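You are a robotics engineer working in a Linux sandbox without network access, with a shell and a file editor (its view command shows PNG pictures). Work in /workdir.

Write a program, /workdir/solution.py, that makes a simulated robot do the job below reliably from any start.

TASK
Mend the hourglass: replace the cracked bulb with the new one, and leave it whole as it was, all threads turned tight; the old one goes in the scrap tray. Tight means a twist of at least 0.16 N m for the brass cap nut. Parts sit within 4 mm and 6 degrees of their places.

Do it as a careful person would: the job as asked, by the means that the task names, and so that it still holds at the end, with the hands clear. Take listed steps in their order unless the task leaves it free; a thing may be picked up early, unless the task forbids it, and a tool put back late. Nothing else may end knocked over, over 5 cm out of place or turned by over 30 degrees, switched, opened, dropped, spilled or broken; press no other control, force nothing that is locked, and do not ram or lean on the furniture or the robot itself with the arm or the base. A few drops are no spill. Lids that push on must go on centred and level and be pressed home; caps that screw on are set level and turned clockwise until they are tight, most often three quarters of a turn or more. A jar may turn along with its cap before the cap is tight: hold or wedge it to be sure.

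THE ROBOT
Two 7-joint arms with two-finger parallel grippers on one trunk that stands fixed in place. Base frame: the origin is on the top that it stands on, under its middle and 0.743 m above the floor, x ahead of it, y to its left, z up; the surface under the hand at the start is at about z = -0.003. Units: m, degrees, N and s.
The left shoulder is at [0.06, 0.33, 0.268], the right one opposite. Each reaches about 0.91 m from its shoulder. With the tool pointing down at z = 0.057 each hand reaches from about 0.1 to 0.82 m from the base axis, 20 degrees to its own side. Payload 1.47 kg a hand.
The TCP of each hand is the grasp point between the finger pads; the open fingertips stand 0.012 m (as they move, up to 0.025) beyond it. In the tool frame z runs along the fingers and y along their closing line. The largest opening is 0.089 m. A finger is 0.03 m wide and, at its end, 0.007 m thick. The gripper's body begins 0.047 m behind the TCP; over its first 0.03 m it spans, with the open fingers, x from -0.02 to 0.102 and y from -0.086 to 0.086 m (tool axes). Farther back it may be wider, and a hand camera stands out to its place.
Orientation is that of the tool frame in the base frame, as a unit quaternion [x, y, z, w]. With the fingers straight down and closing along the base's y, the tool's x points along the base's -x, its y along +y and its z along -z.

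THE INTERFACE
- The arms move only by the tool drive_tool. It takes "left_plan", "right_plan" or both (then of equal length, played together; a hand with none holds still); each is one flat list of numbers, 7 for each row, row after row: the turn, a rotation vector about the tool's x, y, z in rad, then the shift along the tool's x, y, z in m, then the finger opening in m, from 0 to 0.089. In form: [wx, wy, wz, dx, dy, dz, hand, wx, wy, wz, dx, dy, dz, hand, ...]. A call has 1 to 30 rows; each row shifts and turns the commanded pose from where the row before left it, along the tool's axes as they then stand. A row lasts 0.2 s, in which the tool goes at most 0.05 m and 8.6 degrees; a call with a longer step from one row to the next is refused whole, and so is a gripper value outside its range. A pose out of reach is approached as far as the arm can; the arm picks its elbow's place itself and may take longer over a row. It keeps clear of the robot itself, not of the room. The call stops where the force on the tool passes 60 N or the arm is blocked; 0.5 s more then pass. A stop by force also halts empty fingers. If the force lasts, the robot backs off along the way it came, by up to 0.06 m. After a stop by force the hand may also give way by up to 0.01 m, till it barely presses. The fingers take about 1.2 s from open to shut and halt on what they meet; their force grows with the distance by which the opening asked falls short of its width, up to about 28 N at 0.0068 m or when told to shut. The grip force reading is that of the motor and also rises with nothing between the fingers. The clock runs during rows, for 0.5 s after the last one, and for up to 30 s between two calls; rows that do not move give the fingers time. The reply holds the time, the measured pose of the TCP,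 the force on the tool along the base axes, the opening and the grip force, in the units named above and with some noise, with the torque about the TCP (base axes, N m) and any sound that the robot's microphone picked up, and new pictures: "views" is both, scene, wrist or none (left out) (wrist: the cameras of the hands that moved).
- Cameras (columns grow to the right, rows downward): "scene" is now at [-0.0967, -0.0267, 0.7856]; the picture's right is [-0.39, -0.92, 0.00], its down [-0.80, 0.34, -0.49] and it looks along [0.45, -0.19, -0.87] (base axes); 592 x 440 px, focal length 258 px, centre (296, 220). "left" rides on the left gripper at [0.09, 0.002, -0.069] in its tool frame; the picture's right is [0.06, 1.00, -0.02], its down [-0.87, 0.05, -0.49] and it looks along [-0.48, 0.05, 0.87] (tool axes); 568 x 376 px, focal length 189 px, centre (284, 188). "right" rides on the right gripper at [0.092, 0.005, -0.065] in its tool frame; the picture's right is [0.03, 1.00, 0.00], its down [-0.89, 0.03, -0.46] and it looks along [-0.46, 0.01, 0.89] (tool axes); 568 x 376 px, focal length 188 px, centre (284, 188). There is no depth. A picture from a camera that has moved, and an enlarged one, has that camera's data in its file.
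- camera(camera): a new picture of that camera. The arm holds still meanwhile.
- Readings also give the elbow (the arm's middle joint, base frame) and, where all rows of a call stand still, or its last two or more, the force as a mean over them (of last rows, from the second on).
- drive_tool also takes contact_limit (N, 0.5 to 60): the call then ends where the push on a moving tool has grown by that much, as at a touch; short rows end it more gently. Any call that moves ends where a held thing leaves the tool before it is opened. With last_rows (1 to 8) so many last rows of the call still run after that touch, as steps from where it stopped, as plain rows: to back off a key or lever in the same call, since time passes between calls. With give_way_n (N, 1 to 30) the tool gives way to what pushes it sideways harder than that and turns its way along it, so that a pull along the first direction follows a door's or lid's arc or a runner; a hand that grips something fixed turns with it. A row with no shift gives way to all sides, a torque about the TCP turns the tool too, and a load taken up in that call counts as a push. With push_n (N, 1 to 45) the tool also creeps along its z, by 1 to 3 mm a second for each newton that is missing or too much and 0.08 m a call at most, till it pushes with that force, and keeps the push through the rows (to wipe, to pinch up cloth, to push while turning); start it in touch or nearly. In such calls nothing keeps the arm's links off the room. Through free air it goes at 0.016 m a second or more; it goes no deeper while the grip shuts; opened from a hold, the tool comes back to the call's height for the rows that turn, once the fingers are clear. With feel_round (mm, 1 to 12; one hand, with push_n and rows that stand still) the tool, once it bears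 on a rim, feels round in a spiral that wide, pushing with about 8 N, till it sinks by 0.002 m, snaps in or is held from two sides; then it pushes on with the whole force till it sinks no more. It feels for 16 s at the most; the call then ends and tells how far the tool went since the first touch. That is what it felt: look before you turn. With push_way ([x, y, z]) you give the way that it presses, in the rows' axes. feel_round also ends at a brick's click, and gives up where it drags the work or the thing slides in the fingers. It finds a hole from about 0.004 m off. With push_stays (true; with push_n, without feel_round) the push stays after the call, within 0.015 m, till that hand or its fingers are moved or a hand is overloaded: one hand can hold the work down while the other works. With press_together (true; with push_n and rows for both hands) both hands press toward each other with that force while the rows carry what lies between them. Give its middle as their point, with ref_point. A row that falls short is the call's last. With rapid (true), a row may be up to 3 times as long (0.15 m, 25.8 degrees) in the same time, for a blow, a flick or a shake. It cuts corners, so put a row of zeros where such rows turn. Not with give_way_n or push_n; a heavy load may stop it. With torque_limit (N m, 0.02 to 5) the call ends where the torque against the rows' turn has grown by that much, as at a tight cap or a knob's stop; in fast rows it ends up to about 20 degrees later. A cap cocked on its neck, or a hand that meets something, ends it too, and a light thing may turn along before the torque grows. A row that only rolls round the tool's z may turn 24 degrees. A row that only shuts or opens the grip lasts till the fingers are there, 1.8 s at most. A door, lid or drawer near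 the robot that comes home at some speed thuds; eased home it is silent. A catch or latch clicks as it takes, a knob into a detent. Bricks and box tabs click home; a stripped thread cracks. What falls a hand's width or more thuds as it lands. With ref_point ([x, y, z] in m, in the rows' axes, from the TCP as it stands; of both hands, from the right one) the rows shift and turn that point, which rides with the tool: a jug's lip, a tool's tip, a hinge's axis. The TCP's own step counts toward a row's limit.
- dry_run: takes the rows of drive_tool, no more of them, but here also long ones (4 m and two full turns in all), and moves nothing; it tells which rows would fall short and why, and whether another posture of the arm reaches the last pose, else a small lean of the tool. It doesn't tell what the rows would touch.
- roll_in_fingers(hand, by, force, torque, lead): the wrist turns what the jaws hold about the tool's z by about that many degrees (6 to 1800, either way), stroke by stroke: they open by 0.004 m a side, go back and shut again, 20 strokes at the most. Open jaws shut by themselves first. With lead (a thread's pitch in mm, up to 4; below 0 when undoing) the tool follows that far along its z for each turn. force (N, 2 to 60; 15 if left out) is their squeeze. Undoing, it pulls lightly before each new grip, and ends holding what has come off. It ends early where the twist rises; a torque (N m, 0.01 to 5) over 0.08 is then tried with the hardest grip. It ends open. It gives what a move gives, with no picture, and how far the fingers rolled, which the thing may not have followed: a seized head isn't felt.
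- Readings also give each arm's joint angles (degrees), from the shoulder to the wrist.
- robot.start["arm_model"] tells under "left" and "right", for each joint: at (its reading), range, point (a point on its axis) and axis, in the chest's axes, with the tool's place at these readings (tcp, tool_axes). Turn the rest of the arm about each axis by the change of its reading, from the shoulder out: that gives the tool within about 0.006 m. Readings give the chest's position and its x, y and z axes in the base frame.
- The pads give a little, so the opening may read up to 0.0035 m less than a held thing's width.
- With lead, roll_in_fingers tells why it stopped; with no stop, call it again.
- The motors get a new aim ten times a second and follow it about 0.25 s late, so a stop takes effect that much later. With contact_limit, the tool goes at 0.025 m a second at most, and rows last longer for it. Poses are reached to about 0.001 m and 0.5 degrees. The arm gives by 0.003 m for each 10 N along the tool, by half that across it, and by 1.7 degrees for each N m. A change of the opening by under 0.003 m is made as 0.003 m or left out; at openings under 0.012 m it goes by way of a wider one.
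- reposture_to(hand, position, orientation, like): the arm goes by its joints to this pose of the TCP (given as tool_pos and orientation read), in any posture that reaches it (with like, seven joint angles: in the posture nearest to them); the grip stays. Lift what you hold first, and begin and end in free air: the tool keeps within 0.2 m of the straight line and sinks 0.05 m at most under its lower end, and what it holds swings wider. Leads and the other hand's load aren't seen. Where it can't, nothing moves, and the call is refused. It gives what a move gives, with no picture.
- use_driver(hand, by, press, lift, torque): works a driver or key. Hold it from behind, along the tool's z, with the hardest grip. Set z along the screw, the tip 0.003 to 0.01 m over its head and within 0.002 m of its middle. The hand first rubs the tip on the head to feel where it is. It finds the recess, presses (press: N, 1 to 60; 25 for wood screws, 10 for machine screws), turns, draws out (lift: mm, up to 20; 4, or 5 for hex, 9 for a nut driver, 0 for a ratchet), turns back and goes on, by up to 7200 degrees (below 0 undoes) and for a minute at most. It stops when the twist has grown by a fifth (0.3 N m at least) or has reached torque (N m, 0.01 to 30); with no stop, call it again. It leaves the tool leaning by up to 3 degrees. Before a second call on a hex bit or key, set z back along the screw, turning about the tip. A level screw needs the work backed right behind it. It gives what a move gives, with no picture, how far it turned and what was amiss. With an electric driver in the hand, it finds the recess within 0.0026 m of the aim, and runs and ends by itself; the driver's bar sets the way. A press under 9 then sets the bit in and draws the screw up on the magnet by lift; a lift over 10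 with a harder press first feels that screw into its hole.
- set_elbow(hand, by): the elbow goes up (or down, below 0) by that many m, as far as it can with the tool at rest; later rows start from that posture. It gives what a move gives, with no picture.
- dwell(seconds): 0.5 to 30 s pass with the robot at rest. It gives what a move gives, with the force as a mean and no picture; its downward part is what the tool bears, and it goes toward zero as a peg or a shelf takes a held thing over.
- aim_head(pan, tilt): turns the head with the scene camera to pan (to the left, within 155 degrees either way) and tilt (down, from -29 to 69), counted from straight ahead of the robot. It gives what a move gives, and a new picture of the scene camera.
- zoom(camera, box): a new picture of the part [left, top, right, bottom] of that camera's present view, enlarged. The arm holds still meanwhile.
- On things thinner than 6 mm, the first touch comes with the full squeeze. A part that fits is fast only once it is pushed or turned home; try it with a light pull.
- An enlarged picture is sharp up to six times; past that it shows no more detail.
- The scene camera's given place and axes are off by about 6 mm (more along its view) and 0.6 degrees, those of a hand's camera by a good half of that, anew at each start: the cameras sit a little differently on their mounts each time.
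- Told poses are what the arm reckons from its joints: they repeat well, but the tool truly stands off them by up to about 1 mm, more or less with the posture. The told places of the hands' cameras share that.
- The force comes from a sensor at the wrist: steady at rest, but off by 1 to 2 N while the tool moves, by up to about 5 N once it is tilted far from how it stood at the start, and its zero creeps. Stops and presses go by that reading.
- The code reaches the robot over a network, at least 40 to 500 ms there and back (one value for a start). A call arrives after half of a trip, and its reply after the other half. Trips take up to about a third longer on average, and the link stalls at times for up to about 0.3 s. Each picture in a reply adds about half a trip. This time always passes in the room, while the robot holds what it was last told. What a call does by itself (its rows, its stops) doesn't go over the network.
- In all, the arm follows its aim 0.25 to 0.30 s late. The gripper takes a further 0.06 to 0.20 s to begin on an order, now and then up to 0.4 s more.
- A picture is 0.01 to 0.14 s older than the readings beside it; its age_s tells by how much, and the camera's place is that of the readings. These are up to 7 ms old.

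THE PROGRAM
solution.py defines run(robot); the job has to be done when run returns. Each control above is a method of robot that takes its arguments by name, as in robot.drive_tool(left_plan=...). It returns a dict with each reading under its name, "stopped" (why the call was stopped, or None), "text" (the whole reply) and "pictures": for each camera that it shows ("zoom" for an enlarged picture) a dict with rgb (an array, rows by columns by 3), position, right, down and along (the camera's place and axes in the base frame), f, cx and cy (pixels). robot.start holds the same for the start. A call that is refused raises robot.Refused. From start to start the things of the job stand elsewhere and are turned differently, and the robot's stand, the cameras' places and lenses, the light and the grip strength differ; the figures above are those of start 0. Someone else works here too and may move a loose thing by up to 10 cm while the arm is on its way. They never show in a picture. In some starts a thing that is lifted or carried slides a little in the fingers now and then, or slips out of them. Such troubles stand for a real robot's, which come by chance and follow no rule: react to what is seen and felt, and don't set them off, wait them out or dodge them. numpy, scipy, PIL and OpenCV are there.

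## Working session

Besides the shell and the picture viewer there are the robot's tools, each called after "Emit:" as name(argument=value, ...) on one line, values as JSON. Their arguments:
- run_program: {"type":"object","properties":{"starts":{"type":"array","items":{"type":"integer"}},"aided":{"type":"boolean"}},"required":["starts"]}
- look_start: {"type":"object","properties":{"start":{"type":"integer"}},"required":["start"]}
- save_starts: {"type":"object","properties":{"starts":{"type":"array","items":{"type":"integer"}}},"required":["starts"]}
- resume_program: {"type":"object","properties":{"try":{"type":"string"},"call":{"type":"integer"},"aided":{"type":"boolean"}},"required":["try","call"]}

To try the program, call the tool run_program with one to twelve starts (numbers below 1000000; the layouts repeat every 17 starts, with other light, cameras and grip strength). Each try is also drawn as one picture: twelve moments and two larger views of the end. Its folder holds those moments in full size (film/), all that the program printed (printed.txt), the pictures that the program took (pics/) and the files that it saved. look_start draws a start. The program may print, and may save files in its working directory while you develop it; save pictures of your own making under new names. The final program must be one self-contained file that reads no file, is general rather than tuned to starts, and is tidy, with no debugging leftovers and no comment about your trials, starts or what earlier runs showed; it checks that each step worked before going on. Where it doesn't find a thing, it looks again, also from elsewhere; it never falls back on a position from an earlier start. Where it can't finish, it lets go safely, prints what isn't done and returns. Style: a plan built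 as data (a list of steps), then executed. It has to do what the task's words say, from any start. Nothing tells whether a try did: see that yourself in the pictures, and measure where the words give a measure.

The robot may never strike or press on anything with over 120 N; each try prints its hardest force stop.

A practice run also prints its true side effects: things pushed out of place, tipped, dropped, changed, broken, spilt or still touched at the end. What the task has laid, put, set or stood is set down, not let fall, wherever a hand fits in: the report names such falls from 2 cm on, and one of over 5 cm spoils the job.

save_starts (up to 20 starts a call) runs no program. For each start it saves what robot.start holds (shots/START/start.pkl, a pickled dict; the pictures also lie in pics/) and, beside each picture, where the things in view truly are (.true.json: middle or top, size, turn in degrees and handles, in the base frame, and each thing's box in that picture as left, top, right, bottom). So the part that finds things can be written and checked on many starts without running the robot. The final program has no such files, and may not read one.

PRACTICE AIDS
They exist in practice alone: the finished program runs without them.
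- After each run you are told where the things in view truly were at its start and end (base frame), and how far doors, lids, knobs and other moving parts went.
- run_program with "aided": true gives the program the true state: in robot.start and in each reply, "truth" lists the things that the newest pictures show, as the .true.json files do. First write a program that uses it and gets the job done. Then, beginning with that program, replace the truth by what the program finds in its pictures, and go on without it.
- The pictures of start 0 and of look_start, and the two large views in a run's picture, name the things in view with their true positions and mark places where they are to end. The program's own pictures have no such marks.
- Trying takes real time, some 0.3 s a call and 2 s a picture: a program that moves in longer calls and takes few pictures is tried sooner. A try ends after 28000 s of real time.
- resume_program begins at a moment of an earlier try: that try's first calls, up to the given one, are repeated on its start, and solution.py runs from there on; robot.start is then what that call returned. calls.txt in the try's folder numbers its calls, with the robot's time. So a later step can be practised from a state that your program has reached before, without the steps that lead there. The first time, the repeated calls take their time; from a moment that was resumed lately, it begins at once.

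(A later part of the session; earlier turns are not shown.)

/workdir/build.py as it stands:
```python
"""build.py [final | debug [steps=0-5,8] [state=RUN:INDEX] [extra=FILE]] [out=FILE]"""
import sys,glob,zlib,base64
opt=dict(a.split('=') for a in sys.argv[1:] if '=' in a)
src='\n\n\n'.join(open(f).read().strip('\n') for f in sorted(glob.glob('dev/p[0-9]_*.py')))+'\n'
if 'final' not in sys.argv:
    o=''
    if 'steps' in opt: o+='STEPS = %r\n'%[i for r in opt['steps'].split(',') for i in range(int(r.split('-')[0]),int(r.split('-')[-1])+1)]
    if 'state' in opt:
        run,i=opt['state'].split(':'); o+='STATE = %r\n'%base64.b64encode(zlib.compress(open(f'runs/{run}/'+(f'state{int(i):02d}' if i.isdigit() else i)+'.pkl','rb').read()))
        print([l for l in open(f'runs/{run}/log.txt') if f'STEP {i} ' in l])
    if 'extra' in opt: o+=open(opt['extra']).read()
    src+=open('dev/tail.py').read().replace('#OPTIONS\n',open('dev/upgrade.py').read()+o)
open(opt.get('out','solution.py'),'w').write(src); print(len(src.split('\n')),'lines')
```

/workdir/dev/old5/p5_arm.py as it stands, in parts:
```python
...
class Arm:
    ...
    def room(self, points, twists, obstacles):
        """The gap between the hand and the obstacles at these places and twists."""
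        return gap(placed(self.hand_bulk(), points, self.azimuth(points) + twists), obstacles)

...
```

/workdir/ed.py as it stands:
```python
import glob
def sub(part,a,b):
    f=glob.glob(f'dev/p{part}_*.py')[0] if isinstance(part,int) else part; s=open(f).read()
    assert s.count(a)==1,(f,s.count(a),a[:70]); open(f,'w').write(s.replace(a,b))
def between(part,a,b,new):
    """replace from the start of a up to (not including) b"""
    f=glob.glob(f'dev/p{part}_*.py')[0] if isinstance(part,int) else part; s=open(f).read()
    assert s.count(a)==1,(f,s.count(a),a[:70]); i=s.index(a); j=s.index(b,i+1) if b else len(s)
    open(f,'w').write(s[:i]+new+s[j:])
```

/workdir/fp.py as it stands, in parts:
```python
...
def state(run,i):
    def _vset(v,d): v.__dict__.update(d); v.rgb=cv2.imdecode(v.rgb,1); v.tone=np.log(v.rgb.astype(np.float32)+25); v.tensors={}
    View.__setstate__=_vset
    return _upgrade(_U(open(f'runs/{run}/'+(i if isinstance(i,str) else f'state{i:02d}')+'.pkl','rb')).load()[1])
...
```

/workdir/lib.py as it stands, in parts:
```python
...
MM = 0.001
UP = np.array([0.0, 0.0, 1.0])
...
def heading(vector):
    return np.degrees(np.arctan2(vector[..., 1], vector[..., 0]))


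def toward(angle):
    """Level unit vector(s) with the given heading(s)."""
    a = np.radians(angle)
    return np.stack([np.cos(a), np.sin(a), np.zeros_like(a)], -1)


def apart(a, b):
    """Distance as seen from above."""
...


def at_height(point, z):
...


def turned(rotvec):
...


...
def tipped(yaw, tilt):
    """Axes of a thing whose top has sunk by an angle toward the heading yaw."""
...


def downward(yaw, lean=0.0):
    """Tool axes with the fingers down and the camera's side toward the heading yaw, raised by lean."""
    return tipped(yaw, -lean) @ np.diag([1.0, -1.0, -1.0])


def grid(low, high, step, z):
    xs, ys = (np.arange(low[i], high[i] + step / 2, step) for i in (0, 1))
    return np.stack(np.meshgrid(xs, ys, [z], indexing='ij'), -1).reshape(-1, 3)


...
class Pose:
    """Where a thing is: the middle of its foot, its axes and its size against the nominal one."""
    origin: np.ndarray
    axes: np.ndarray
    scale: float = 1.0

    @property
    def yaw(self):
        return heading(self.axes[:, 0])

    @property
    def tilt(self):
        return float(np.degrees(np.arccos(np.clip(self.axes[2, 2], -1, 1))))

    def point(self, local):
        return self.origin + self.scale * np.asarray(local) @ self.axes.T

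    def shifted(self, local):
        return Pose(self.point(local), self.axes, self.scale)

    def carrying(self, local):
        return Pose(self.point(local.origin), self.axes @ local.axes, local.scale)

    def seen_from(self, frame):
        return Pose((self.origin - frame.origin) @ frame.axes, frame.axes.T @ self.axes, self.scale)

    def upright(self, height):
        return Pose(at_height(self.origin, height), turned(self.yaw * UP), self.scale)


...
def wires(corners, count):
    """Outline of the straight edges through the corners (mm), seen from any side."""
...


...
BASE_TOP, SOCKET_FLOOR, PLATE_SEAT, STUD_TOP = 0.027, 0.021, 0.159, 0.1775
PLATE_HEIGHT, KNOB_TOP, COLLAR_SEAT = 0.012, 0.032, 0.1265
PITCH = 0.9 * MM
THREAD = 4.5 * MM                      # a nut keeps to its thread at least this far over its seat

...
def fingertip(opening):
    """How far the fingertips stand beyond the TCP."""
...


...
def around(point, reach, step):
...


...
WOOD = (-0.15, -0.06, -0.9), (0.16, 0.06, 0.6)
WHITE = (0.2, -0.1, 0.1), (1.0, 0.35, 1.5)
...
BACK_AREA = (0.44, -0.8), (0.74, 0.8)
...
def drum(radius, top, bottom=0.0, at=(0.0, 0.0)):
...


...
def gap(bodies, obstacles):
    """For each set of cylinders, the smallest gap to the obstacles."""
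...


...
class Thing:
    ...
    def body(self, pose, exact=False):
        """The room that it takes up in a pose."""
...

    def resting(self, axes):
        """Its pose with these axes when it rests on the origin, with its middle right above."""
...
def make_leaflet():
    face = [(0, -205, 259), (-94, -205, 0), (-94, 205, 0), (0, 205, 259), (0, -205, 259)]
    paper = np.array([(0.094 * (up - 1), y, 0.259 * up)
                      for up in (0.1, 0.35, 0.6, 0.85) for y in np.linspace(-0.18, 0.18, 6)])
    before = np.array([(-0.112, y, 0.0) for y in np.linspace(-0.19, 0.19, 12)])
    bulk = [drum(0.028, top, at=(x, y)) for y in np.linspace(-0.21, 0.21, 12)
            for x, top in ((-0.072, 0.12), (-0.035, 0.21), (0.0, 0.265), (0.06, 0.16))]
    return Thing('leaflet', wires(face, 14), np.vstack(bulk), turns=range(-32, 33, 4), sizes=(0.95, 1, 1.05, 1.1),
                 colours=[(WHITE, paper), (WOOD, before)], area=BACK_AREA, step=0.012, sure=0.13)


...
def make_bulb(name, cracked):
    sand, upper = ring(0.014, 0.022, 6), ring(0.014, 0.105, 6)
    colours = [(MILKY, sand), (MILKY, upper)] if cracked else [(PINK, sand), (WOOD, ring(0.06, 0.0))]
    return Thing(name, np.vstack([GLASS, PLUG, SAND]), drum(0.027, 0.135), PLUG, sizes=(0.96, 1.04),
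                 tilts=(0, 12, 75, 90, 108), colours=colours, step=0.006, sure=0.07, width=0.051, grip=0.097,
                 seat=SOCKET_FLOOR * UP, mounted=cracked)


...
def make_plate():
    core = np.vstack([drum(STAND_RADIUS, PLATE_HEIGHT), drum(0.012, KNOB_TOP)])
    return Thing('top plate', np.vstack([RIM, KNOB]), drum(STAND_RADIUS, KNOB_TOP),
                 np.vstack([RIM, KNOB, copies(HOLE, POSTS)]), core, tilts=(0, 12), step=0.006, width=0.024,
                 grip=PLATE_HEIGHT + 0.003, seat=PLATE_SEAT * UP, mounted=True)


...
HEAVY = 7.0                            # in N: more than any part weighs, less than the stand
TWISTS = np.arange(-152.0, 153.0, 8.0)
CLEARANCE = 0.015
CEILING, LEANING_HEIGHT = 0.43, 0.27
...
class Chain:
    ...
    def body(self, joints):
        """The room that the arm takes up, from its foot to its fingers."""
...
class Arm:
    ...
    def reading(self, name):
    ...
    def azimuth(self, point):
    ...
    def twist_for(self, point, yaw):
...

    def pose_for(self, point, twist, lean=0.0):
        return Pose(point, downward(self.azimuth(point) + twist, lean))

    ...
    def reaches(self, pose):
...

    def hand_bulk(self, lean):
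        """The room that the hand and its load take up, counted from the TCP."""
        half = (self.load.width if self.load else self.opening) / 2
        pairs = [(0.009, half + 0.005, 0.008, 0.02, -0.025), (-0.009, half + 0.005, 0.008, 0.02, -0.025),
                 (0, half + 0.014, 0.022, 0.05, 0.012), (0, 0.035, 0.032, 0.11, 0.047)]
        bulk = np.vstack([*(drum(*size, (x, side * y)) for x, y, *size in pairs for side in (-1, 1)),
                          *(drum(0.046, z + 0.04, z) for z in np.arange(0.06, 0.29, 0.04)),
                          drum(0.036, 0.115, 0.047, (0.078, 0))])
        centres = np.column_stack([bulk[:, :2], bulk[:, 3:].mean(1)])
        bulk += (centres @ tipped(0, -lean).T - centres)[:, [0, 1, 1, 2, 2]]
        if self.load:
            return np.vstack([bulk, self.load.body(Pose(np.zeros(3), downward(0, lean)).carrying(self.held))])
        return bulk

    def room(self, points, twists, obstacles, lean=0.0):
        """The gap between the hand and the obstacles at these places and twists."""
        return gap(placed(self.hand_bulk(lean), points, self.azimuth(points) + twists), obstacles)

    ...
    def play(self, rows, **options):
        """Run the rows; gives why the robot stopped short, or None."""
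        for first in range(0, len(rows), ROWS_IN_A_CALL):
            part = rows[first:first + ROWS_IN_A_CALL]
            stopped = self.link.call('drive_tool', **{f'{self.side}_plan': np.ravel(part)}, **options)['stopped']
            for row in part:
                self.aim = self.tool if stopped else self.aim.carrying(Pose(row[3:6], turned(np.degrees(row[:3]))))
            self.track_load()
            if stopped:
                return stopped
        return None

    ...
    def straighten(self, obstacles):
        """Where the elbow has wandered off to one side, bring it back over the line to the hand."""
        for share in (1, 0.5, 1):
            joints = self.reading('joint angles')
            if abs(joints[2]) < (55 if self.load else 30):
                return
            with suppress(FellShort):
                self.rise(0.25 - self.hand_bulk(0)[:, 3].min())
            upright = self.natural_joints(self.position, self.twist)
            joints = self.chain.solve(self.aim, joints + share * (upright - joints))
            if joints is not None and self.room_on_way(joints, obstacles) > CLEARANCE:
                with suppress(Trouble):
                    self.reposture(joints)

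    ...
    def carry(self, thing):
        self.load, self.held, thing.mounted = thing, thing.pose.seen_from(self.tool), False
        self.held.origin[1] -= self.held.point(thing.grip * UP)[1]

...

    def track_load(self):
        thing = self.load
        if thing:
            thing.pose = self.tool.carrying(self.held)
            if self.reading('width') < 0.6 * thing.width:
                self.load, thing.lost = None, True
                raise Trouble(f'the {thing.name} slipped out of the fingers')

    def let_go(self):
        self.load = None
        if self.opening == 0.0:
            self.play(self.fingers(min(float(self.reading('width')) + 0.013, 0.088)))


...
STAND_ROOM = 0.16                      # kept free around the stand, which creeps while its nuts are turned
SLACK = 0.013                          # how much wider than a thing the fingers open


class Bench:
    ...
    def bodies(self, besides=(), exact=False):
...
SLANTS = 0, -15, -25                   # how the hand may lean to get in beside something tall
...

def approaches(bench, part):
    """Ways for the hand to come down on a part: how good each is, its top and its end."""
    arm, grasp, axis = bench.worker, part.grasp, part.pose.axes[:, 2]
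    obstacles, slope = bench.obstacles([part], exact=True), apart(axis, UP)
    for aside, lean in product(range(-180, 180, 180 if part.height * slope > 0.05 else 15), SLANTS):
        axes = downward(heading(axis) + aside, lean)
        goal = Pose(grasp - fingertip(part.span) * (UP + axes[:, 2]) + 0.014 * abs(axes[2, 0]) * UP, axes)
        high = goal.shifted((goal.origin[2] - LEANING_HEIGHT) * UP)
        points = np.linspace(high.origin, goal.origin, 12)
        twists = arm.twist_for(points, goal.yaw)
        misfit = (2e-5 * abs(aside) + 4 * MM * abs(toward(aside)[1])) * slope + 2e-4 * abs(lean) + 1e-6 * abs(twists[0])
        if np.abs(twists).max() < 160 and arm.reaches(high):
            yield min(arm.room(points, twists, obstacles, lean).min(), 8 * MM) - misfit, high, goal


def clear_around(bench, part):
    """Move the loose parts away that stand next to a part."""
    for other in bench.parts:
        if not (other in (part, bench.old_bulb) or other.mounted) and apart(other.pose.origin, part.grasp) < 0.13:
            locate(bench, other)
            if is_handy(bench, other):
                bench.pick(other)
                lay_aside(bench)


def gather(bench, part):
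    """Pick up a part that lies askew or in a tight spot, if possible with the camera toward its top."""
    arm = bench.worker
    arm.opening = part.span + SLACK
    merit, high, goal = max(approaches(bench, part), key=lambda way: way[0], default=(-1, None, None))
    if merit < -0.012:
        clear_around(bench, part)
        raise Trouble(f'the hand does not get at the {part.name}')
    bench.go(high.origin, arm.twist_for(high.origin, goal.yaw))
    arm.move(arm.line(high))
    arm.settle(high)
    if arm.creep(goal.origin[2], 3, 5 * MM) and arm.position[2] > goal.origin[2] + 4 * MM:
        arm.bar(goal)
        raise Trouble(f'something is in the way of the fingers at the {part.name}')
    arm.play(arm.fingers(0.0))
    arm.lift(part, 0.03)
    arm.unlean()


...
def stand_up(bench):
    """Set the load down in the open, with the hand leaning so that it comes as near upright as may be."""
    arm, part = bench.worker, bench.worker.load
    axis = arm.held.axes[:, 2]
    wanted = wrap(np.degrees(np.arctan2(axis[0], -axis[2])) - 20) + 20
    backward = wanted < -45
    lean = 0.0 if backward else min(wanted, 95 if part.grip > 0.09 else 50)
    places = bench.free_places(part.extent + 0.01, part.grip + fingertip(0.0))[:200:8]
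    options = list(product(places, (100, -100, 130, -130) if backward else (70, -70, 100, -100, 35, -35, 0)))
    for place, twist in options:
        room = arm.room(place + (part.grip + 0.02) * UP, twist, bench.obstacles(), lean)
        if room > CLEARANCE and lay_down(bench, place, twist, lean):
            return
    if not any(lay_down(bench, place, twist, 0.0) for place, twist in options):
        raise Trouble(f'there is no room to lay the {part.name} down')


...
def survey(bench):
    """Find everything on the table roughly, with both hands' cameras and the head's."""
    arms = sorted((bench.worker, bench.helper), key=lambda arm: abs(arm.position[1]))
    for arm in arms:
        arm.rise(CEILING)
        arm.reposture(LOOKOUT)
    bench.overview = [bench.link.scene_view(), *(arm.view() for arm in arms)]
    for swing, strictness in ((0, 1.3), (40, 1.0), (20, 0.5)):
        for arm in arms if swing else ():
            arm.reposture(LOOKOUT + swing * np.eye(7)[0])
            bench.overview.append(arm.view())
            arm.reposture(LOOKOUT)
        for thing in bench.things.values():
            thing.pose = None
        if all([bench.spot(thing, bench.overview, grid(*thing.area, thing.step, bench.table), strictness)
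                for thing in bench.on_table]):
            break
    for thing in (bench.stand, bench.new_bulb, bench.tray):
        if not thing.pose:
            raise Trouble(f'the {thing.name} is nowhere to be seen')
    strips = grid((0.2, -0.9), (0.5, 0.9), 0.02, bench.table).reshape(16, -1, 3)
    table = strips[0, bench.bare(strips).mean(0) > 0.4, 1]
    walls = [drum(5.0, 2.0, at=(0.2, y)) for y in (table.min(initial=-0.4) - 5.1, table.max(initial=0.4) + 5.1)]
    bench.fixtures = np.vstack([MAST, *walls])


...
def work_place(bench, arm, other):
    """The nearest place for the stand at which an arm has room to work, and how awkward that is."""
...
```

```bash
cd /workdir && sed -i 's/((0, 1.3), (40, 1.0)/((0, 1.5), (40, 1.0)/' dev/p8_steps.py && python build.py final out=lib.py; cat dev/upgrade.py; cat > g8.py <<'E'
import glob
from fp import *
L={int(r.split('start')[1])%17:r[5:] for r in sorted(glob.glob('runs/02[69]_*')+glob.glob('runs/03[03]_*'))}
if __name__=='__main__':
  for k in sorted(L):
    b=state(L[k],1); o=[]
    for a,h in ((b.worker,b.helper),(b.helper,b.worker)):
        p,e=work_place(b,a,h)
        o.append('%s e%.2f move%.2f stand%.2f/%.2f bulb%.2f tray%.2f'%(a.side[0],e,apart(p,b.stand.pose.origin),apart(p,a.shoulder),apart(p,h.shoulder),apart(b.new_bulb.pose.origin,a.shoulder),apart(b.tray.pose.origin,a.shoulder)))
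    print(k,L[k][9:],' | '.join(o))
E
python g8.py
```

```text
2083 lines
def _upgrade(b):
    fresh = [make_leaflet(), make_tray(), make_stand(), make_cork_rest(), make_plant(), make_plate(), make_collar(), make_bulb('cracked bulb', True), make_bulb('new bulb', False), *(make_nut(n, p) for n, p in zip(NUT_NAMES, POSTS))]
    for f in fresh:
        t = b.things[f.name]; old = dict(t.__dict__)
        t.__dict__.update({**f.__dict__, **{k: old[k] for k in ('sizes', 'mounted', 'rise', 'pose')}, 'lost': old.get('lost', old.get('dropped'))})
    b.worker.barred, b.helper.barred = [], []
    if b.stand.pose: b.place_stand(b.stand.pose)
    return b
0 136 l e0.63 move0.19 stand0.59/0.18 bulb0.59 tray0.28 | r e0.08 move0.00 stand0.26/0.77 bulb0.31 tray0.49
1 137 l e0.12 move0.04 stand0.58/0.25 bulb0.48 tray0.26 | r e0.18 move0.07 stand0.27/0.60 bulb0.43 tray0.57
2 138 l e0.03 move0.00 stand0.52/0.35 bulb0.26 tray0.25 | r e0.58 move0.00 stand0.35/0.52 bulb0.43 tray0.67
3 139 l e0.02 move0.00 stand0.53/0.34 bulb0.31 tray0.24 | r e3.33 move0.00 stand0.34/0.53 bulb0.44 tray0.80
4 140 l e0.03 move0.00 stand0.40/0.38 bulb0.48 tray0.27 | r e4.26 move0.00 stand0.38/0.40 bulb0.51 tray0.85
5 141 l e0.12 move0.04 stand0.55/0.25 bulb0.42 tray0.26 | r e0.79 move0.06 stand0.27/0.56 bulb0.35 tray0.67
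6 142 l e0.10 move0.02 stand0.27/0.44 bulb0.27 tray0.25 | r e4.00 move0.00 stand0.44/0.25 bulb0.66 tray0.81
7 143 l e0.02 move0.00 stand0.37/0.44 bulb0.30 tray0.23 | r e4.13 move0.00 stand0.44/0.37 bulb0.67 tray0.81
8 144 l e0.12 move0.04 stand0.41/0.31 bulb0.21 tray0.23 | r e3.54 move0.04 stand0.31/0.41 bulb0.45 tray0.81
9 145 l e0.21 move0.12 stand0.46/0.25 bulb0.56 tray0.23 | r e0.30 move0.18 stand0.27/0.73 bulb0.31 tray0.58
10 146 l e0.02 move0.00 stand0.53/0.33 bulb0.31 tray0.24 | r e2.31 move0.00 stand0.33/0.53 bulb0.47 tray0.75
11 147 l e0.02 move0.00 stand0.48/0.41 bulb0.37 tray0.24 | r e1.63 move0.00 stand0.41/0.48 bulb0.61 tray0.72
12 148 l e0.02 move0.00 stand0.42/0.31 bulb0.39 tray0.24 | r e2.54 move0.00 stand0.31/0.42 bulb0.56 tray0.76
13 149 l e0.02 move0.00 stand0.52/0.29 bulb0.38 tray0.23 | r e0.06 move0.00 stand0.29/0.52 bulb0.29 tray0.58
14 133 l e0.02 move0.00 stand0.31/0.56 bulb0.28 tray0.24 | r e4.96 move0.00 stand0.56/0.31 bulb0.66 tray0.86
15 134 l e0.02 move0.00 stand0.39/0.34 bulb0.25 tray0.22 | r e3.21 move0.00 stand0.34/0.39 bulb0.43 tray0.80
16 135 l e0.16 move0.08 stand0.57/0.25 bulb0.63 tray0.29 | r e0.21 move0.09 stand0.27/0.68 bulb0.38 tray0.55
```

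```bash
cd /workdir && cp lib.py lib_prev.py && python - <<'E'
from ed import *
sub(4,'''    return Thing('leaflet', wires(face, 14), np.vstack(bulk), turns=range(-32, 33, 4), sizes=(0.95, 1, 1.05, 1.1),
                 colours=[(WHITE, paper), (WOOD, before)], area=BACK_AREA, step=0.012, sure=0.13)
''','''    core = [drum(0.05, 0.259 * (up + 1 / 8), at=(0.05 + 0.094 * (up - 1), y))
            for y in np.linspace(-0.18, 0.18, 10) for up in np.arange(8) / 8]
    return Thing('leaflet', wires(face, 14), np.vstack(bulk), core=np.vstack(core), turns=range(-32, 33, 4),
                 sizes=(0.95, 1, 1.05, 1.1), colours=[(WHITE, paper), (WOOD, before)], area=BACK_AREA, step=0.012,
                 sure=0.13)
''')
sub(4,'''    @property
    def grasp(self):
        """Where the TCP is when the fingers hold it from above."""
        pinch = self.pose.point((self.grip + 0.01) * UP)
''','''    @property
    def grasp(self):
        return self.grasp_at(self.grip)

    def grasp_at(self, grip):
        """Where the TCP is when the fingers hold it from above, that far from its foot."""
        pinch = self.pose.point((grip + 0.01) * UP)
''')
between(7,'def approaches(bench, part):','def clear_around','''def approaches(bench, part):
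    """Ways for the hand to come down on a part: how good each is, its top and its end."""
    arm, axis = bench.worker, part.pose.axes[:, 2]
    obstacles, slope = bench.obstacles([part], exact=True), apart(axis, UP)
    if part.height * slope > 0.05:     # a bulb on its side is taken across either of its chambers
        holds = product((part.grip, LOWER_CHAMBER), (-180, 0))
    else:
        holds = product((part.grip,), range(-180, 180, 15))
    for (grip, aside), lean in product(holds, SLANTS):
        axes = downward(heading(axis) + aside, lean)
        tips = part.grasp_at(grip) - (fingertip(part.span) - 0.014 * abs(axes[2, 0])) * UP
        goal = Pose(tips, axes).shifted(-fingertip(part.span) * UP)
        high = goal.shifted((goal.origin[2] - LEANING_HEIGHT) * UP)
        points = np.linspace(high.origin, goal.origin, 12)
        twists = arm.twist_for(points, goal.yaw)
        misfit = ((2e-5 * abs(aside) + 4 * MM * abs(toward(aside)[1])) * slope + 2e-4 * abs(lean)
                  + 1e-6 * abs(twists[0]) + 6 * MM * (grip < part.grip))
        if np.abs(twists).max() < 160 and arm.reaches(high):
            yield min(arm.room(points, twists, obstacles, lean).min(), 8 * MM) - misfit, high, goal


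''')
sub(7,'''    backward = wanted < -45
    lean = 0.0 if backward else''','''    awkward = wanted < -45 or (fingertip(part.span) * UP - arm.held.origin) @ axis < part.grip - 0.04
    lean = 0.0 if awkward else''')
sub(7,"(100, -100, 130, -130) if backward else","(100, -100, 130, -130) if awkward else")
sub(7,"    if merit < -0.012:","    if merit < -0.016:")
sub(2,"PLATE_HEIGHT, KNOB_TOP, COLLAR_SEAT = 0.012, 0.032, 0.1265\n","PLATE_HEIGHT, KNOB_TOP, COLLAR_SEAT = 0.012, 0.032, 0.1265\nLOWER_CHAMBER, UPPER_CHAMBER = 0.018, 0.097    # where the fingertips go on a bulb\n")
sub(4,"width=0.051, grip=0.097,\n                 seat=","width=0.051,\n                 grip=UPPER_CHAMBER, seat=")
E
grep -n "exact" dev/p*.py; python build.py final out=lib.py; cat > g9.py <<'E'
import os; os.environ['OMP_NUM_THREADS']='1'
from fp import *
import lib_prev,lib
from g8 import L
rng=np.random.default_rng(0); R=[]
for k in sorted(L):
    b=state(L[k],15); p=b.new_bulb; a=p.pose.origin; b.worker.opening=p.span+SLACK; leaf=b.things['leaflet']; core=leaf.core; o=[]
    for _ in range(30):
        yaw=rng.uniform(0,360); rest=p.resting(tipped(yaw,90)); obs=b.bodies([p],True)
        c=a+rng.uniform(0,.7)*(b.stand.pose.origin-a); d=.075*toward(yaw)+rng.normal(0,.03,3)*[1,1,0]
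        G=around(at_height(c+d,b.table),.1,.005); G=G[np.argsort(apart(G,c+d)+.5*apart(G,c))]
        for g in G:
            p.pose=Pose(g+rest.origin,rest.axes,rest.scale)
            if gap(p.body(p.pose)-[0,0,.003,0,0],obs)>0: break
        new=max((w[0] for w in approaches(b,p)),default=-1); leaf.core=None
        old=max((w[0] for w in lib_prev.approaches(b,p)),default=-1); leaf.core=core
        near=min((t for t in b.things.values() if t is not p and t.pose),key=lambda t:gap(p.body(p.pose),t.body(t.pose,True))).name
        R.append((old<-.012,new<-.016,new==-1))
        if new<-.016: o.append('%s%d'%(near[:5],1e3*new))
    print(k,*o)
print(np.mean(R,0))
E
time python g9.py
```

```text
dev/p4_things.py:106:    def body(self, pose, exact=False):
dev/p4_things.py:110:        bulk = self.core if exact and self.core is not None else self.bulk
dev/p6_bench.py:33:    def bodies(self, besides=(), exact=False):
dev/p6_bench.py:35:        return np.vstack([self.fixtures, *(thing.body(thing.pose, exact) for thing in known
dev/p6_bench.py:38:    def obstacles(self, besides=(), exact=False):
dev/p6_bench.py:40:        return np.vstack([self.bodies(besides, exact), self.helper.body, *self.worker.barred,
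dev/p6_bench.py:161:        """The exact pose of a thing from two close views, or None where it isn't about as noted."""
dev/p6_bench.py:190:        """Tell whether a thing stands about where it is noted, and note its exact pose."""
dev/p7_fallen.py:19:    places, exact = around(at_height(middle, bench.table), 0.18, part.step), part is not bench.plate
dev/p7_fallen.py:20:    flats = bench.bodies([thing for thing in bench.things.values() if thing.core is None], exact)
dev/p7_fallen.py:24:    taken = np.vstack([bench.bodies([part], exact), bench.worker.body[:1], bench.helper.body[:1]])
dev/p7_fallen.py:77:    """Find a loose part exactly, wherever and however it lies."""
dev/p7_fallen.py:97:    obstacles, slope = bench.obstacles([part], exact=True), apart(axis, UP)
dev/p8_steps.py:71:    """Find the stand's size and pose exactly, and with them how the hand's camera is mounted."""
2096 lines
0 stand-38 stand-24 stand-18
1 stand-1000 stand-1000 stand-18 stand-19 stand-21 stand-33 stand-25 leafl-18 stand-17 stand-17 stand-17 stand-32 stand-17 leafl-39 stand-1000 stand-39 stand-37
2 stand-30 stand-18 stand-23 stand-32 stand-17
3 stand-22 stand-19 stand-17 stand-16 stand-26
4
5
6
7 leafl-17
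8
9 stand-16
10
11
12
13
14 leafl-21 stand-20 stand-25 stand-41 stand-17 stand-17 stand-39
15 stand-16 stand-16 stand-18
16 stand-26 stand-36 stand-37 stand-24 stand-27 stand-27 stand-26 stand-26 stand-34 stand-17 stand-19 stand-42 stand-27 stand-16 stand-16 stand-16 stand-39 stand-31
[0.347 0.118 0.006]
real	0m17.332s
user	0m17.023s
sys	0m0.080s
```

```bash
cd /workdir && python - <<'E'
from ed import *
sub(7,"if thing.core is None], exact)","if thing.core is None or thing.height > 0.2], exact)")
sub(7,"holds = product((part.grip, LOWER_CHAMBER), (-180, 0))","holds = product((part.grip, LOWER_CHAMBER), (0, 20, -20, 35, -35, 180, 160, -160, 145, -145))")
E
python build.py final out=lib.py; python g9.py | tr '\n' ';'; grep -n "flats = " dev/p7_fallen.py | awk '{print length}'; grep -h "examine.*bulb" runs/01[6-9]*/log.txt runs/02*/log.txt runs/03*/log.txt | grep -v " t[0-7] " | head -30
```

```text
2096 lines
0 stand-34;1 stand-25 stand-21 stand-25 leafl-23 stand-20;2;3;4;5;6;7;8;9;10;11;12;13;14;15 stand-16;16 stand-18 stand-16 stand-19 stand-27 stand-26 stand-26 stand-28 stand-24;[0.347 0.029 0.   ];122
 267  618.9 examine new bulb False 0.17 [ 0.3867 -0.1801 -0.0061] t90 h-70 err [-63.3  24.9   0.9] yaw 35.0 tilt 90
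 273  637.5 examine new bulb True 0.64 [ 0.4504 -0.2037 -0.0073] t89 h24 err [ 0.4  1.3 -0.3] yaw 35.0 tilt 90
 300  709.0 examine new bulb True 0.50 [ 0.2326  0.0472 -0.0065] t90 h-140 err [-0.4  0.2  0.5] yaw -40.0 tilt 90
 238  561.8 examine cracked bulb True 0.48 [ 0.4677  0.4475 -0.0073] t90 h57 err [-0.3  1.5  7.7] yaw -58.0 tilt 90
 307  586.8 examine new bulb False 0.13 [ 0.3073 -0.4739 -0.0024] t107 h128 err [  -5.7 -276.9    0.6] yaw 10.0 tilt 90
 313  625.7 examine new bulb False 0.21 [ 0.327  -0.2721 -0.0044] t89 h-88 err [ 14.  -75.1  -1.4] yaw 10.0 tilt 90
 317  659.8 examine new bulb False 0.21 [ 0.3178 -0.23   -0.0057] t12 h158 err [  4.8 -33.   -2.7] yaw 10.0 tilt 90
 321  694.1 examine new bulb False 0.20 [ 0.3293 -0.2727 -0.0044] t78 h-86 err [ 16.3 -75.7  -1.4] yaw 10.0 tilt 90
 339  784.5 examine new bulb False 0.21 [ 0.3269 -0.2246 -0.0042] t11 h78 err [ 13.9 -27.6  -1.2] yaw 10.0 tilt 90
 345  821.4 examine new bulb False 0.18 [ 0.3186 -0.2834 -0.0044] t89 h-102 err [  5.6 -86.4  -1.4] yaw 10.0 tilt 90
 356  842.6 examine new bulb False 0.16 [ 0.3172 -0.2808  0.0004] t74 h-106 err [  4.2 -83.8   3.4] yaw 10.0 tilt 90
 360  877.3 examine new bulb True 0.52 [ 0.3125 -0.1967 -0.0037] t89 h111 err [-0.5  0.3 -0.7] yaw 10.0 tilt 90
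 300  636.7 examine cracked bulb False 0.19 [ 0.124   0.3324 -0.0008] t105 h78 err [ 36.  417.4  14.2] yaw -30.0 tilt 90
 308  665.6 examine cracked bulb False 0.16 [ 0.6078 -0.0007 -0.0094] t92 h-96 err [519.8  84.3   5.6] yaw -30.0 tilt 90
 312  681.8 examine cracked bulb False 0.17 [ 0.3139  0.2621 -0.0047] t80 h-23 err [225.9 347.1  10.3] yaw -30.0 tilt 90
 318  698.2 examine cracked bulb False 0.16 [ 0.3358  0.225  -0.0036] t91 h71 err [247.8 310.   11.4] yaw -30.0 tilt 90
 329  726.1 examine cracked bulb False 0.20 [0.3199 0.2655 0.0008] t106 h-19 err [231.9 350.5  15.8] yaw -30.0 tilt 90
 333  740.8 examine cracked bulb False 0.15 [ 0.3385  0.2382 -0.0025] t109 h79 err [250.5 323.2  12.5] yaw -30.0 tilt 90
 337  756.2 examine cracked bulb False 0.14 [0.3047 0.2097 0.0005] t76 h158 err [216.7 294.7  15.5] yaw -30.0 tilt 90
 346  779.8 examine cracked bulb False 0.16 [0.2684 0.2511 0.0012] t89 h70 err [180.4 336.1  16.2] yaw -30.0 tilt 90
 350  794.3 examine cracked bulb False 0.16 [0.3162 0.2461 0.0007] t108 h-19 err [228.2 331.1  15.7] yaw -30.0 tilt 90
 354  807.6 examine cracked bulb False 0.16 [0.3113 0.2438 0.0008] t77 h164 err [223.3 328.8  15.8] yaw -30.0 tilt 90
 361  818.2 examine cracked bulb False 0.20 [-0.0315  0.351  -0.006 ] t90 h67 err [-119.5  436.     9. ] yaw -30.0 tilt 90
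 363  818.2 examine cracked bulb False 0.22 [-0.015   0.322  -0.0064] t75 h83 err [-103.   407.     8.6] yaw -30.0 tilt 90
 365  818.2 examine cracked bulb False 0.20 [ 0.0992  0.2758 -0.0042] t107 h180 err [ 11.2 360.8  10.8] yaw -30.0 tilt 90
 374  856.0 examine cracked bulb True 0.58 [ 0.088  -0.0853 -0.005 ] t90 h-90 err [-0.  -0.3 10. ] yaw -30.0 tilt 90
 474 1062.9 examine new bulb False 0.17 [ 0.3148 -0.113  -0.0042] t108 h50 err [-48.2 -73.   10.8] yaw 51.0 tilt 90
 478 1098.8 examine new bulb True 0.56 [ 0.3631 -0.0402 -0.0049] t89 h69 err [ 0.1 -0.2 10.1] yaw 51.0 tilt 90
 270  529.6 examine cracked bulb False 0.18 [ 0.3198  0.3423 -0.0062] t81 h-175 err [-18.2 538.3  15.8] yaw 10.0 tilt 111
 274  542.6 examine cracked bulb False 0.16 [ 0.3448  0.3064 -0.0102] t95 h85 err [  6.8 502.4  11.8] yaw 10.0 tilt 111
```

```bash
cd /workdir && for f in runs/0{14,22,23,26,29,30,33}_*/log.txt; do grep -B1 "TROUBLE.*slipped" $f | grep -v "^--" | paste - - | awk -v f=${f:5:13} '{print f,$1,$5,$7,$8,$9,$10,$(NF-6),$(NF-5)}'; done; ls -d runs/0{14,22,23,26,29,30,33}_* | wc -l; cat dev/x2.py dev/x4.py
```

```text
014_start6/lo 148 thud'] 326.5 TROUBLE the third cap nut
014_start6/lo 206 travel/follow/move [0.1992 0.0923 0.31 ] cracked bulb
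022_start7/lo 348 travel/follow/move [ 0.4843 -0.0597 0.2108] top plate
026_start109/ 189 travel/follow/move [0.2876 0.0473 0.2373] tw-0 top plate
026_start111/ 349 thud'] 695.7 TROUBLE the new new bulb
030_start128/ 379 thud'] 717.2 TROUBLE the top top plate
030_start131/ 304 travel/follow/move [0.454 0. 0.1645] tw-0 top plate
030_start136/ 272 travel/follow/move [ 0.3364 -0.1792 0.2874] new bulb
033_start141/ 284 pick/lift/creep [ 0.2658 -0.1903 0.2142] top plate
033_start147/ 306 travel/follow/move [ 0.3554 -0.048 0.2896] cracked bulb
033_start147/ 420 travel/follow/move [0.3646 0.5545 0.2173] tw0 top plate
033_start148/ 267 travel/follow/move [ 0.2084 -0.0483 0.3089] cracked bulb
82
_rng = np.random.default_rng(); _play = Arm.play; Arm.carry, Bench.lower = _carry, _lower
def _dplay(self, rows, **o):
    t = self.load
    if t and 'travel' in [f.name for f in traceback.extract_stack()]:
        k = int(_rng.integers(0, max(len(rows) - 3, 1))); self.opening = min(t.span + 0.012, 0.088); self.load = None; t.dropped = True
        _play(self, [np.append(r[:6], self.opening if i >= k else 0.0) for i, r in enumerate(rows[:k + 3])], **o)
        t.pose = self.tool.carrying(self.held); raise KeyError
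    return _play(self, rows, **o)
Arm.play = _dplay
_taken = []
def shoot(bench, t):
    arm = bench.worker; arm.rise(0.29); bench.straighten(); arm.opening = 0.088; vs = []; tr = {}
    for point, twist in bench.lookouts(at_height(t.pose.origin, 0.3)):
        bench.go(point, twist); vs.append(arm.view()); tr.update({(x['name'], tuple(x.get('centre', ()))): x for x in _S['truth']})
    _S['truth'] = list(tr.values()); _keep('wide ' + t.name, vs, t.outline, t.pose)
    with open('drop%d.pkl' % _S['n'], 'wb') as f: _P(f).dump((_S['n'], bench))
    name = {'top plate': 'walnut top plate'}.get(t.name, 'brass cap nut' if 'nut' in t.name else t.name)
    c = [x for x in _S['truth'] if x['name'] == name and not ('nut' in name and any(np.linalg.norm(o.pose.origin - x['centre']) < 0.022 for o in bench.nuts if o is not t))]
    if not c: return print('DROP', t.name, 'unseen')
    x = c[0]; _log('DROP', t.name, 'from', t.pose.origin, 'to', x['centre'], 'tilt', x['tilt'], 'd %.3f' % apart(x['centre'], t.pose.origin), 'stand %.3f' % apart(x['centre'], bench.stand.pose.origin))
    t.pose = Pose(at_height(x['centre'], x['foot_top_z'][0]), np.eye(3), t.pose.scale); t.dropped = False
    t.bulk = drum(max(x['size'][:2]) / 2 if x['tilt'] < 10 else max(x['size']) / 2, x['foot_top_z'][1] - x['foot_top_z'][0])
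    with suppress(Trouble):
        vs = bench.views_from(at_height(t.top, bench.skyline(t) + LOOK_HEIGHT), 2, np.array([x['centre']]), 0.012 + max(x['size']) / 2)
        _keep('close ' + t.name, vs, t.outline, t.pose)
def dropper(action):
    def f(bench, t):
        try: action(bench, t)
        except KeyError:
            with suppress(Trouble): shoot(bench, t)
    return f
for _i in range(4, 11): _ALL[_i] = Step(_ALL[_i].words, dropper(_ALL[_i].action), _ALL[_i].thing, needed=False)
ATTEMPTS = 2
_rng = np.random.default_rng(); _play = Arm.play
_drops = {int(s): int(_rng.integers(0, 18)) for s in [_rng.choice([4, 5, 6, 8, 9, 9, 9]), _rng.choice([11, 11, 12]), _rng.choice([14, 15, 16])]}
def _dplay(self, rows, **o):
    t, s = self.load, _S.get('step')
    if t and s in _drops and not o:
        k = _drops[s]; _drops[s] -= len(rows)
        if k < len(rows):
            del _drops[s]; _log('FORCED DROP', t.name, k, len(rows))
            if k > 20: _play(self, rows[:k - 20]); rows = rows[k - 20:]; k = 20
            first, rows = [*rows[:k + 3], *[self.row()] * (2 + max(k + 3 - len(rows), 0))], rows[k + 3:]
            _play(self, [np.append(r[:6], min(t.span + 0.012, 0.088) if k <= i < k + 3 else 0.0) for i, r in enumerate(first)])
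    return _play(self, rows, **o)
Arm.play = _dplay
```

```bash
cd /workdir; for f in runs/0{14,22,23,26,29,30,33}_*/log.txt; do grep -B2 "TROUBLE.*slipped" $f | grep "  \. " | tail -n+1 | sed -E 's/.* w ([0-9.]+) e.*\]( STOP.*)?$/\1\2/; s/.* w ([0-9.]+) e.*STOP/\1 STOP/' | cut -c1-110| tr '\n' ';'; done; echo; grep -h "DROP top" runs/015*/log.txt | cut -c1-140; grep -l "DROP top.*tilt 1[5-8][0-9]" runs/015*/log.txt; cat d1.py | head -14
```

```text
0.0 STOP in row 13 (left hand): the held thing left the tool; the commanded pose is now the measured one;0.0516;0.0084 STOP in row 5 (left hand): the held thing left the tool; the commanded pose is now the measured one;0.0244;0.0 STOP in row 5 (left hand): the held thing left the tool; the commanded pose is now the measured one;0.0244;0.0 STOP in row 1 (left hand): the held thing left the tool; the commanded pose is now the measured one;0.025 STOP in row 7 (left hand): the held thing left the tool; the commanded pose is now the measured one;0.0 STOP in row 10 (left hand): the held thing left the tool; the commanded pose is now the measured one;0.024;0.0 STOP in row 4 (left hand): the held thing left the tool; the commanded pose is now the measured one;0.0531;0.0147 STOP in row 5 (right hand): the held thing left the tool; the commanded pose is now the measured one;0.0 STOP in row 8 (left hand): the held thing left the tool; the commanded pose is now the measured one;0.0525;0.0195 STOP in row 5 (left hand): the held thing left the tool; the commanded pose is now the measured one;0.0244;0.0 STOP in row 6 (left hand): the held thing left the tool; the commanded pose is now the measured one;0.0511;0.0252 STOP in row 6 (left hand): the held thing left the tool; the commanded pose is now the measured one;
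 200  417.4 DROP top plate from [ 0.3034 -0.5341  0.2038] to [0.397, -0.524, 0.013] tilt 180 d 0.094 stand 0.145
 248  530.2 DROP top plate from [ 0.401  -0.0632  0.1761] to [0.363, -0.118, 0.025] tilt 14 d 0.067 stand 0.123
 200  392.2 DROP top plate from [0.4416 0.5399 0.2555] to [0.45, 0.531, 0.013] tilt 0 d 0.012 stand 0.680
 221  434.4 DROP top plate from [ 0.1847 -0.1198  0.1854] to [0.202, -0.103, 0.015] tilt 0 d 0.024 stand 0.168
 192  348.1 DROP top plate from [ 0.2657 -0.0712  0.2115] to [0.207, -0.054, 0.189] tilt 0 d 0.061 stand 0.005
 183  364.8 DROP top plate from [ 0.2891 -0.1193  0.0455] to [0.28, -0.128, 0.01] tilt 0 d 0.013 stand 0.295
 202  408.7 DROP top plate from [ 0.3743 -0.0488  0.2222] to [0.424, -0.073, 0.012] tilt 180 d 0.055 stand 0.218
 180  432.6 DROP top plate from [ 0.139  -0.1047  0.1181] to [0.123, -0.122, 0.01] tilt 0 d 0.024 stand 0.208
 238  473.4 DROP top plate from [ 0.1951 -0.0242  0.1984] to [0.113, -0.105, 0.009] tilt 180 d 0.115 stand 0.176
 200  399.4 DROP top plate from [ 0.2    -0.1201  0.1248] to [0.18, -0.13, 0.009] tilt 0 d 0.022 stand 0.205
runs/015_start0/log.txt
runs/015_start15/log.txt
runs/015_start5/log.txt
from fp import *
import glob,re
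RUNS=['015_start%d'%s for s in (0,1,2,3,5,7,10,11,12,14,15,16)]
def cases(kind=''):
    for r in RUNS:
        F=fits(r); L=[l for l in open(f'runs/{r}/log.txt') if 'DROP' in l]
        for i,d in enumerate(F):
            if d['tag'].startswith('wide') and kind in d['tag']:
                name=d['tag'][5:]; l=[l for l in L if int(l.split()[0])==d['n']]
                if not l: continue
                c=np.array(eval(re.search(r'to (\[.*?\])',l[0]).group(1))); t=[x for x in d['truth'] if 'centre' in x and np.allclose(x['centre'],c)][0]
                close=F[i+1] if i+1<len(F) and F[i+1]['tag']=='close '+name else None
                yield r,name,d,close,t
if __name__=='__main__':
```

```bash
cd /workdir && python - <<'E'
from ed import *
between(1,'def downward(yaw, lean=0.0):','def grid(','''def downward(yaw, lean=0.0, bank=0.0):
    """Tool axes with the fingers down and the camera's side toward the heading yaw.

    A lean swings the fingertips toward that heading, and a bank swings them to the left of it.
    """
    return tipped(yaw, -lean) @ turned([180 + bank, 0, 0])


''')
sub(5,'''    def pose_for(self, point, twist, lean=0.0):
        return Pose(point, downward(self.azimuth(point) + twist, lean))''','''    def pose_for(self, point, twist, *slant):
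        return Pose(point, downward(self.azimuth(point) + twist, *slant))''')
sub(5,"    def hand_bulk(self, lean):","    def hand_bulk(self, *slant):")
sub(5,"(centres @ tipped(0, -lean).T - centres)","(centres @ downward(0) @ downward(0, *slant).T - centres)")
sub(5,"Pose(np.zeros(3), downward(0, lean))","Pose(np.zeros(3), downward(0, *slant))")
sub(5,"obstacles, lean=0.0):","obstacles, *slant):")
sub(5,"self.hand_bulk(lean)","self.hand_bulk(*slant)")
sub(5,"self.hand_bulk(0)","self.hand_bulk()")
sub(5,"            self.track_load()\n","            self.track_load('left the tool' in (stopped or ''))\n")
sub(5,"    def track_load(self):","    def track_load(self, slipping=False):")
sub(5,"self.reading('width') < 0.6 * thing.width","self.reading('width') < (0.7 if slipping else 0.3) * thing.width")
sub(5,"self.held.origin[1] -= self.held.point(thing.grip * UP)[1]","self.held.origin[1] -= np.clip(self.held.point(thing.grip * UP)[1], -SLACK / 2, SLACK / 2)")
sub(5,"self.reading('width')) + 0.013, 0.088","self.reading('width')) + SLACK, 0.088")
sub(6,"SLACK = 0.013                          # how much wider than a thing the fingers open\n","")
sub(5,"TWISTS = np.arange","SLACK = 0.013                          # how much wider than a thing the fingers open\nTWISTS = np.arange")
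sub(4,"core, tilts=(0, 12), step=0.006, width=0.024,\n                 grip=","core, tilts=(0, 12, 161, 180), step=0.006,\n                 width=0.024, grip=")
sub(7,'''    flats = bench.bodies([thing for thing in bench.things.values() if thing.core is None or thing.height > 0.2], exact)
    decks = [places[apart(places, flat) < flat[2]] + (flat[4] - bench.table) * UP
             for flat in flats[len(bench.fixtures):] if flat[2] > 0.015]
''','''    uneven = [thing for thing in bench.things.values() if thing.core is None or thing.height > 0.2]
    decks = [places[apart(places, flat) < flat[2]] + (flat[4] - bench.table) * UP
             for flat in bench.bodies(uneven, exact)[len(bench.fixtures):] if flat[2] > 0.015]
''')
E
grep -n "lean" dev/p*.py | grep -v unlean; python build.py final out=lib.py; cat d7.py
```

```text
dev/p1_geometry.py:66:def downward(yaw, lean=0.0, bank=0.0):
dev/p1_geometry.py:69:    A lean swings the fingertips toward that heading, and a bank swings them to the left of it.
dev/p1_geometry.py:71:    return tipped(yaw, -lean) @ turned([180 + bank, 0, 0])
dev/p5_arm.py:233:        """Lift a leaning hand clear, and point its fingers down again."""
dev/p7_fallen.py:3:SLANTS = 0, -15, -25                   # how the hand may lean to get in beside something tall
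dev/p7_fallen.py:102:    for (grip, aside), lean in product(holds, SLANTS):
dev/p7_fallen.py:103:        axes = downward(heading(axis) + aside, lean)
dev/p7_fallen.py:109:        misfit = ((2e-5 * abs(aside) + 4 * MM * abs(toward(aside)[1])) * slope + 2e-4 * abs(lean)
dev/p7_fallen.py:112:            yield min(arm.room(points, twists, obstacles, lean).min(), 8 * MM) - misfit, high, goal
dev/p7_fallen.py:144:def can_lean(bench, way, twist):
dev/p7_fallen.py:157:def lay_down(bench, place, twist, lean):
dev/p7_fallen.py:158:    """Let the load down with its middle over a place and the hand leaning, if the arm can."""
dev/p7_fallen.py:160:    hand = arm.pose_for(place, twist, lean)
dev/p7_fallen.py:164:    way = [arm.pose_for(high.origin, twist, lean / 2), high, Pose(goal + 0.025 * UP, hand.axes)]
dev/p7_fallen.py:165:    if abs(twist) > TWISTS[-1] or not can_lean(bench, way, twist):
dev/p7_fallen.py:182:    """Set the load down in the open, with the hand leaning so that it comes as near upright as may be."""
dev/p7_fallen.py:187:    lean = 0.0 if awkward else min(wanted, 95 if part.grip > 0.09 else 50)
dev/p7_fallen.py:191:        room = arm.room(place + (part.grip + 0.02) * UP, twist, bench.obstacles(), lean)
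dev/p7_fallen.py:192:        if room > CLEARANCE and lay_down(bench, place, twist, lean):
dev/p8_steps.py:158:LEAN = 50                              # how far from upright the hand that holds the stand leans
dev/p8_steps.py:295:    """Ways for the helper to lean its fingertips on the base of the stand in that pose, best first."""
2099 lines
from d1 import *
import time,sys
for r,name,d,close,t in cases(sys.argv[1]):
    c=np.array(t['centre'])
    if c[2]>.1 and 'nut' in name: continue
    b=state(r,'drop%d'%d['n']); part=b.things[name]; t0=time.time(); vs=views(d); last=part.pose.origin; part.pose.scale=b.home.scale
    places=footholds(b,part,last); o=[]; tried=[MAST[0]]; colours=[k for k in part.colours if k[0] is not WOOD]
    for k in range(2):
        fresh = places[np.min([apart(places, place) for place in tried], axis=0) > 0.015]
        part.pose,s=rests(part,vs,fresh,part.step,colours)[0]; tried.append(part.middle)
        o.append('%.2f t%.0f e%.0f'%(s,part.pose.tilt,np.linalg.norm(part.middle-c)*1e3))
        if not k: first=part.pose
    part.pose=first; t1=time.time()
    if close and np.linalg.norm(part.middle-c)<.02:
        vs=views(close); floor,step=part.bottom,.6*part.step
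        R=[fit(vs,part.outline,p,z=3*MM,tilt=3,yaw=6,spread=step) for p,_ in rests(part,vs,around(floor,.011,step),step)[:24]]
        part.pose,s=max(R,key=lambda f:f[1]); ax=part.pose.axes[:,2]
        o.append('close %.2f/%.2f #%d t%.0f e%.1f'%(s,max([f[1] for f in R if f[0].axes[:,2]@ax<.9]+[0]),[f[0].axes[:,2]@ax>.99 for f in R].index(True),part.pose.tilt,apart(part.middle,c)*1e3))
    print(r[9:],name[:3],'t%d d%.2f|'%(t['tilt'],apart(c,last)),'|'.join(o),'%.0f+%.0fs'%(t1-t0,time.time()-t1))
```

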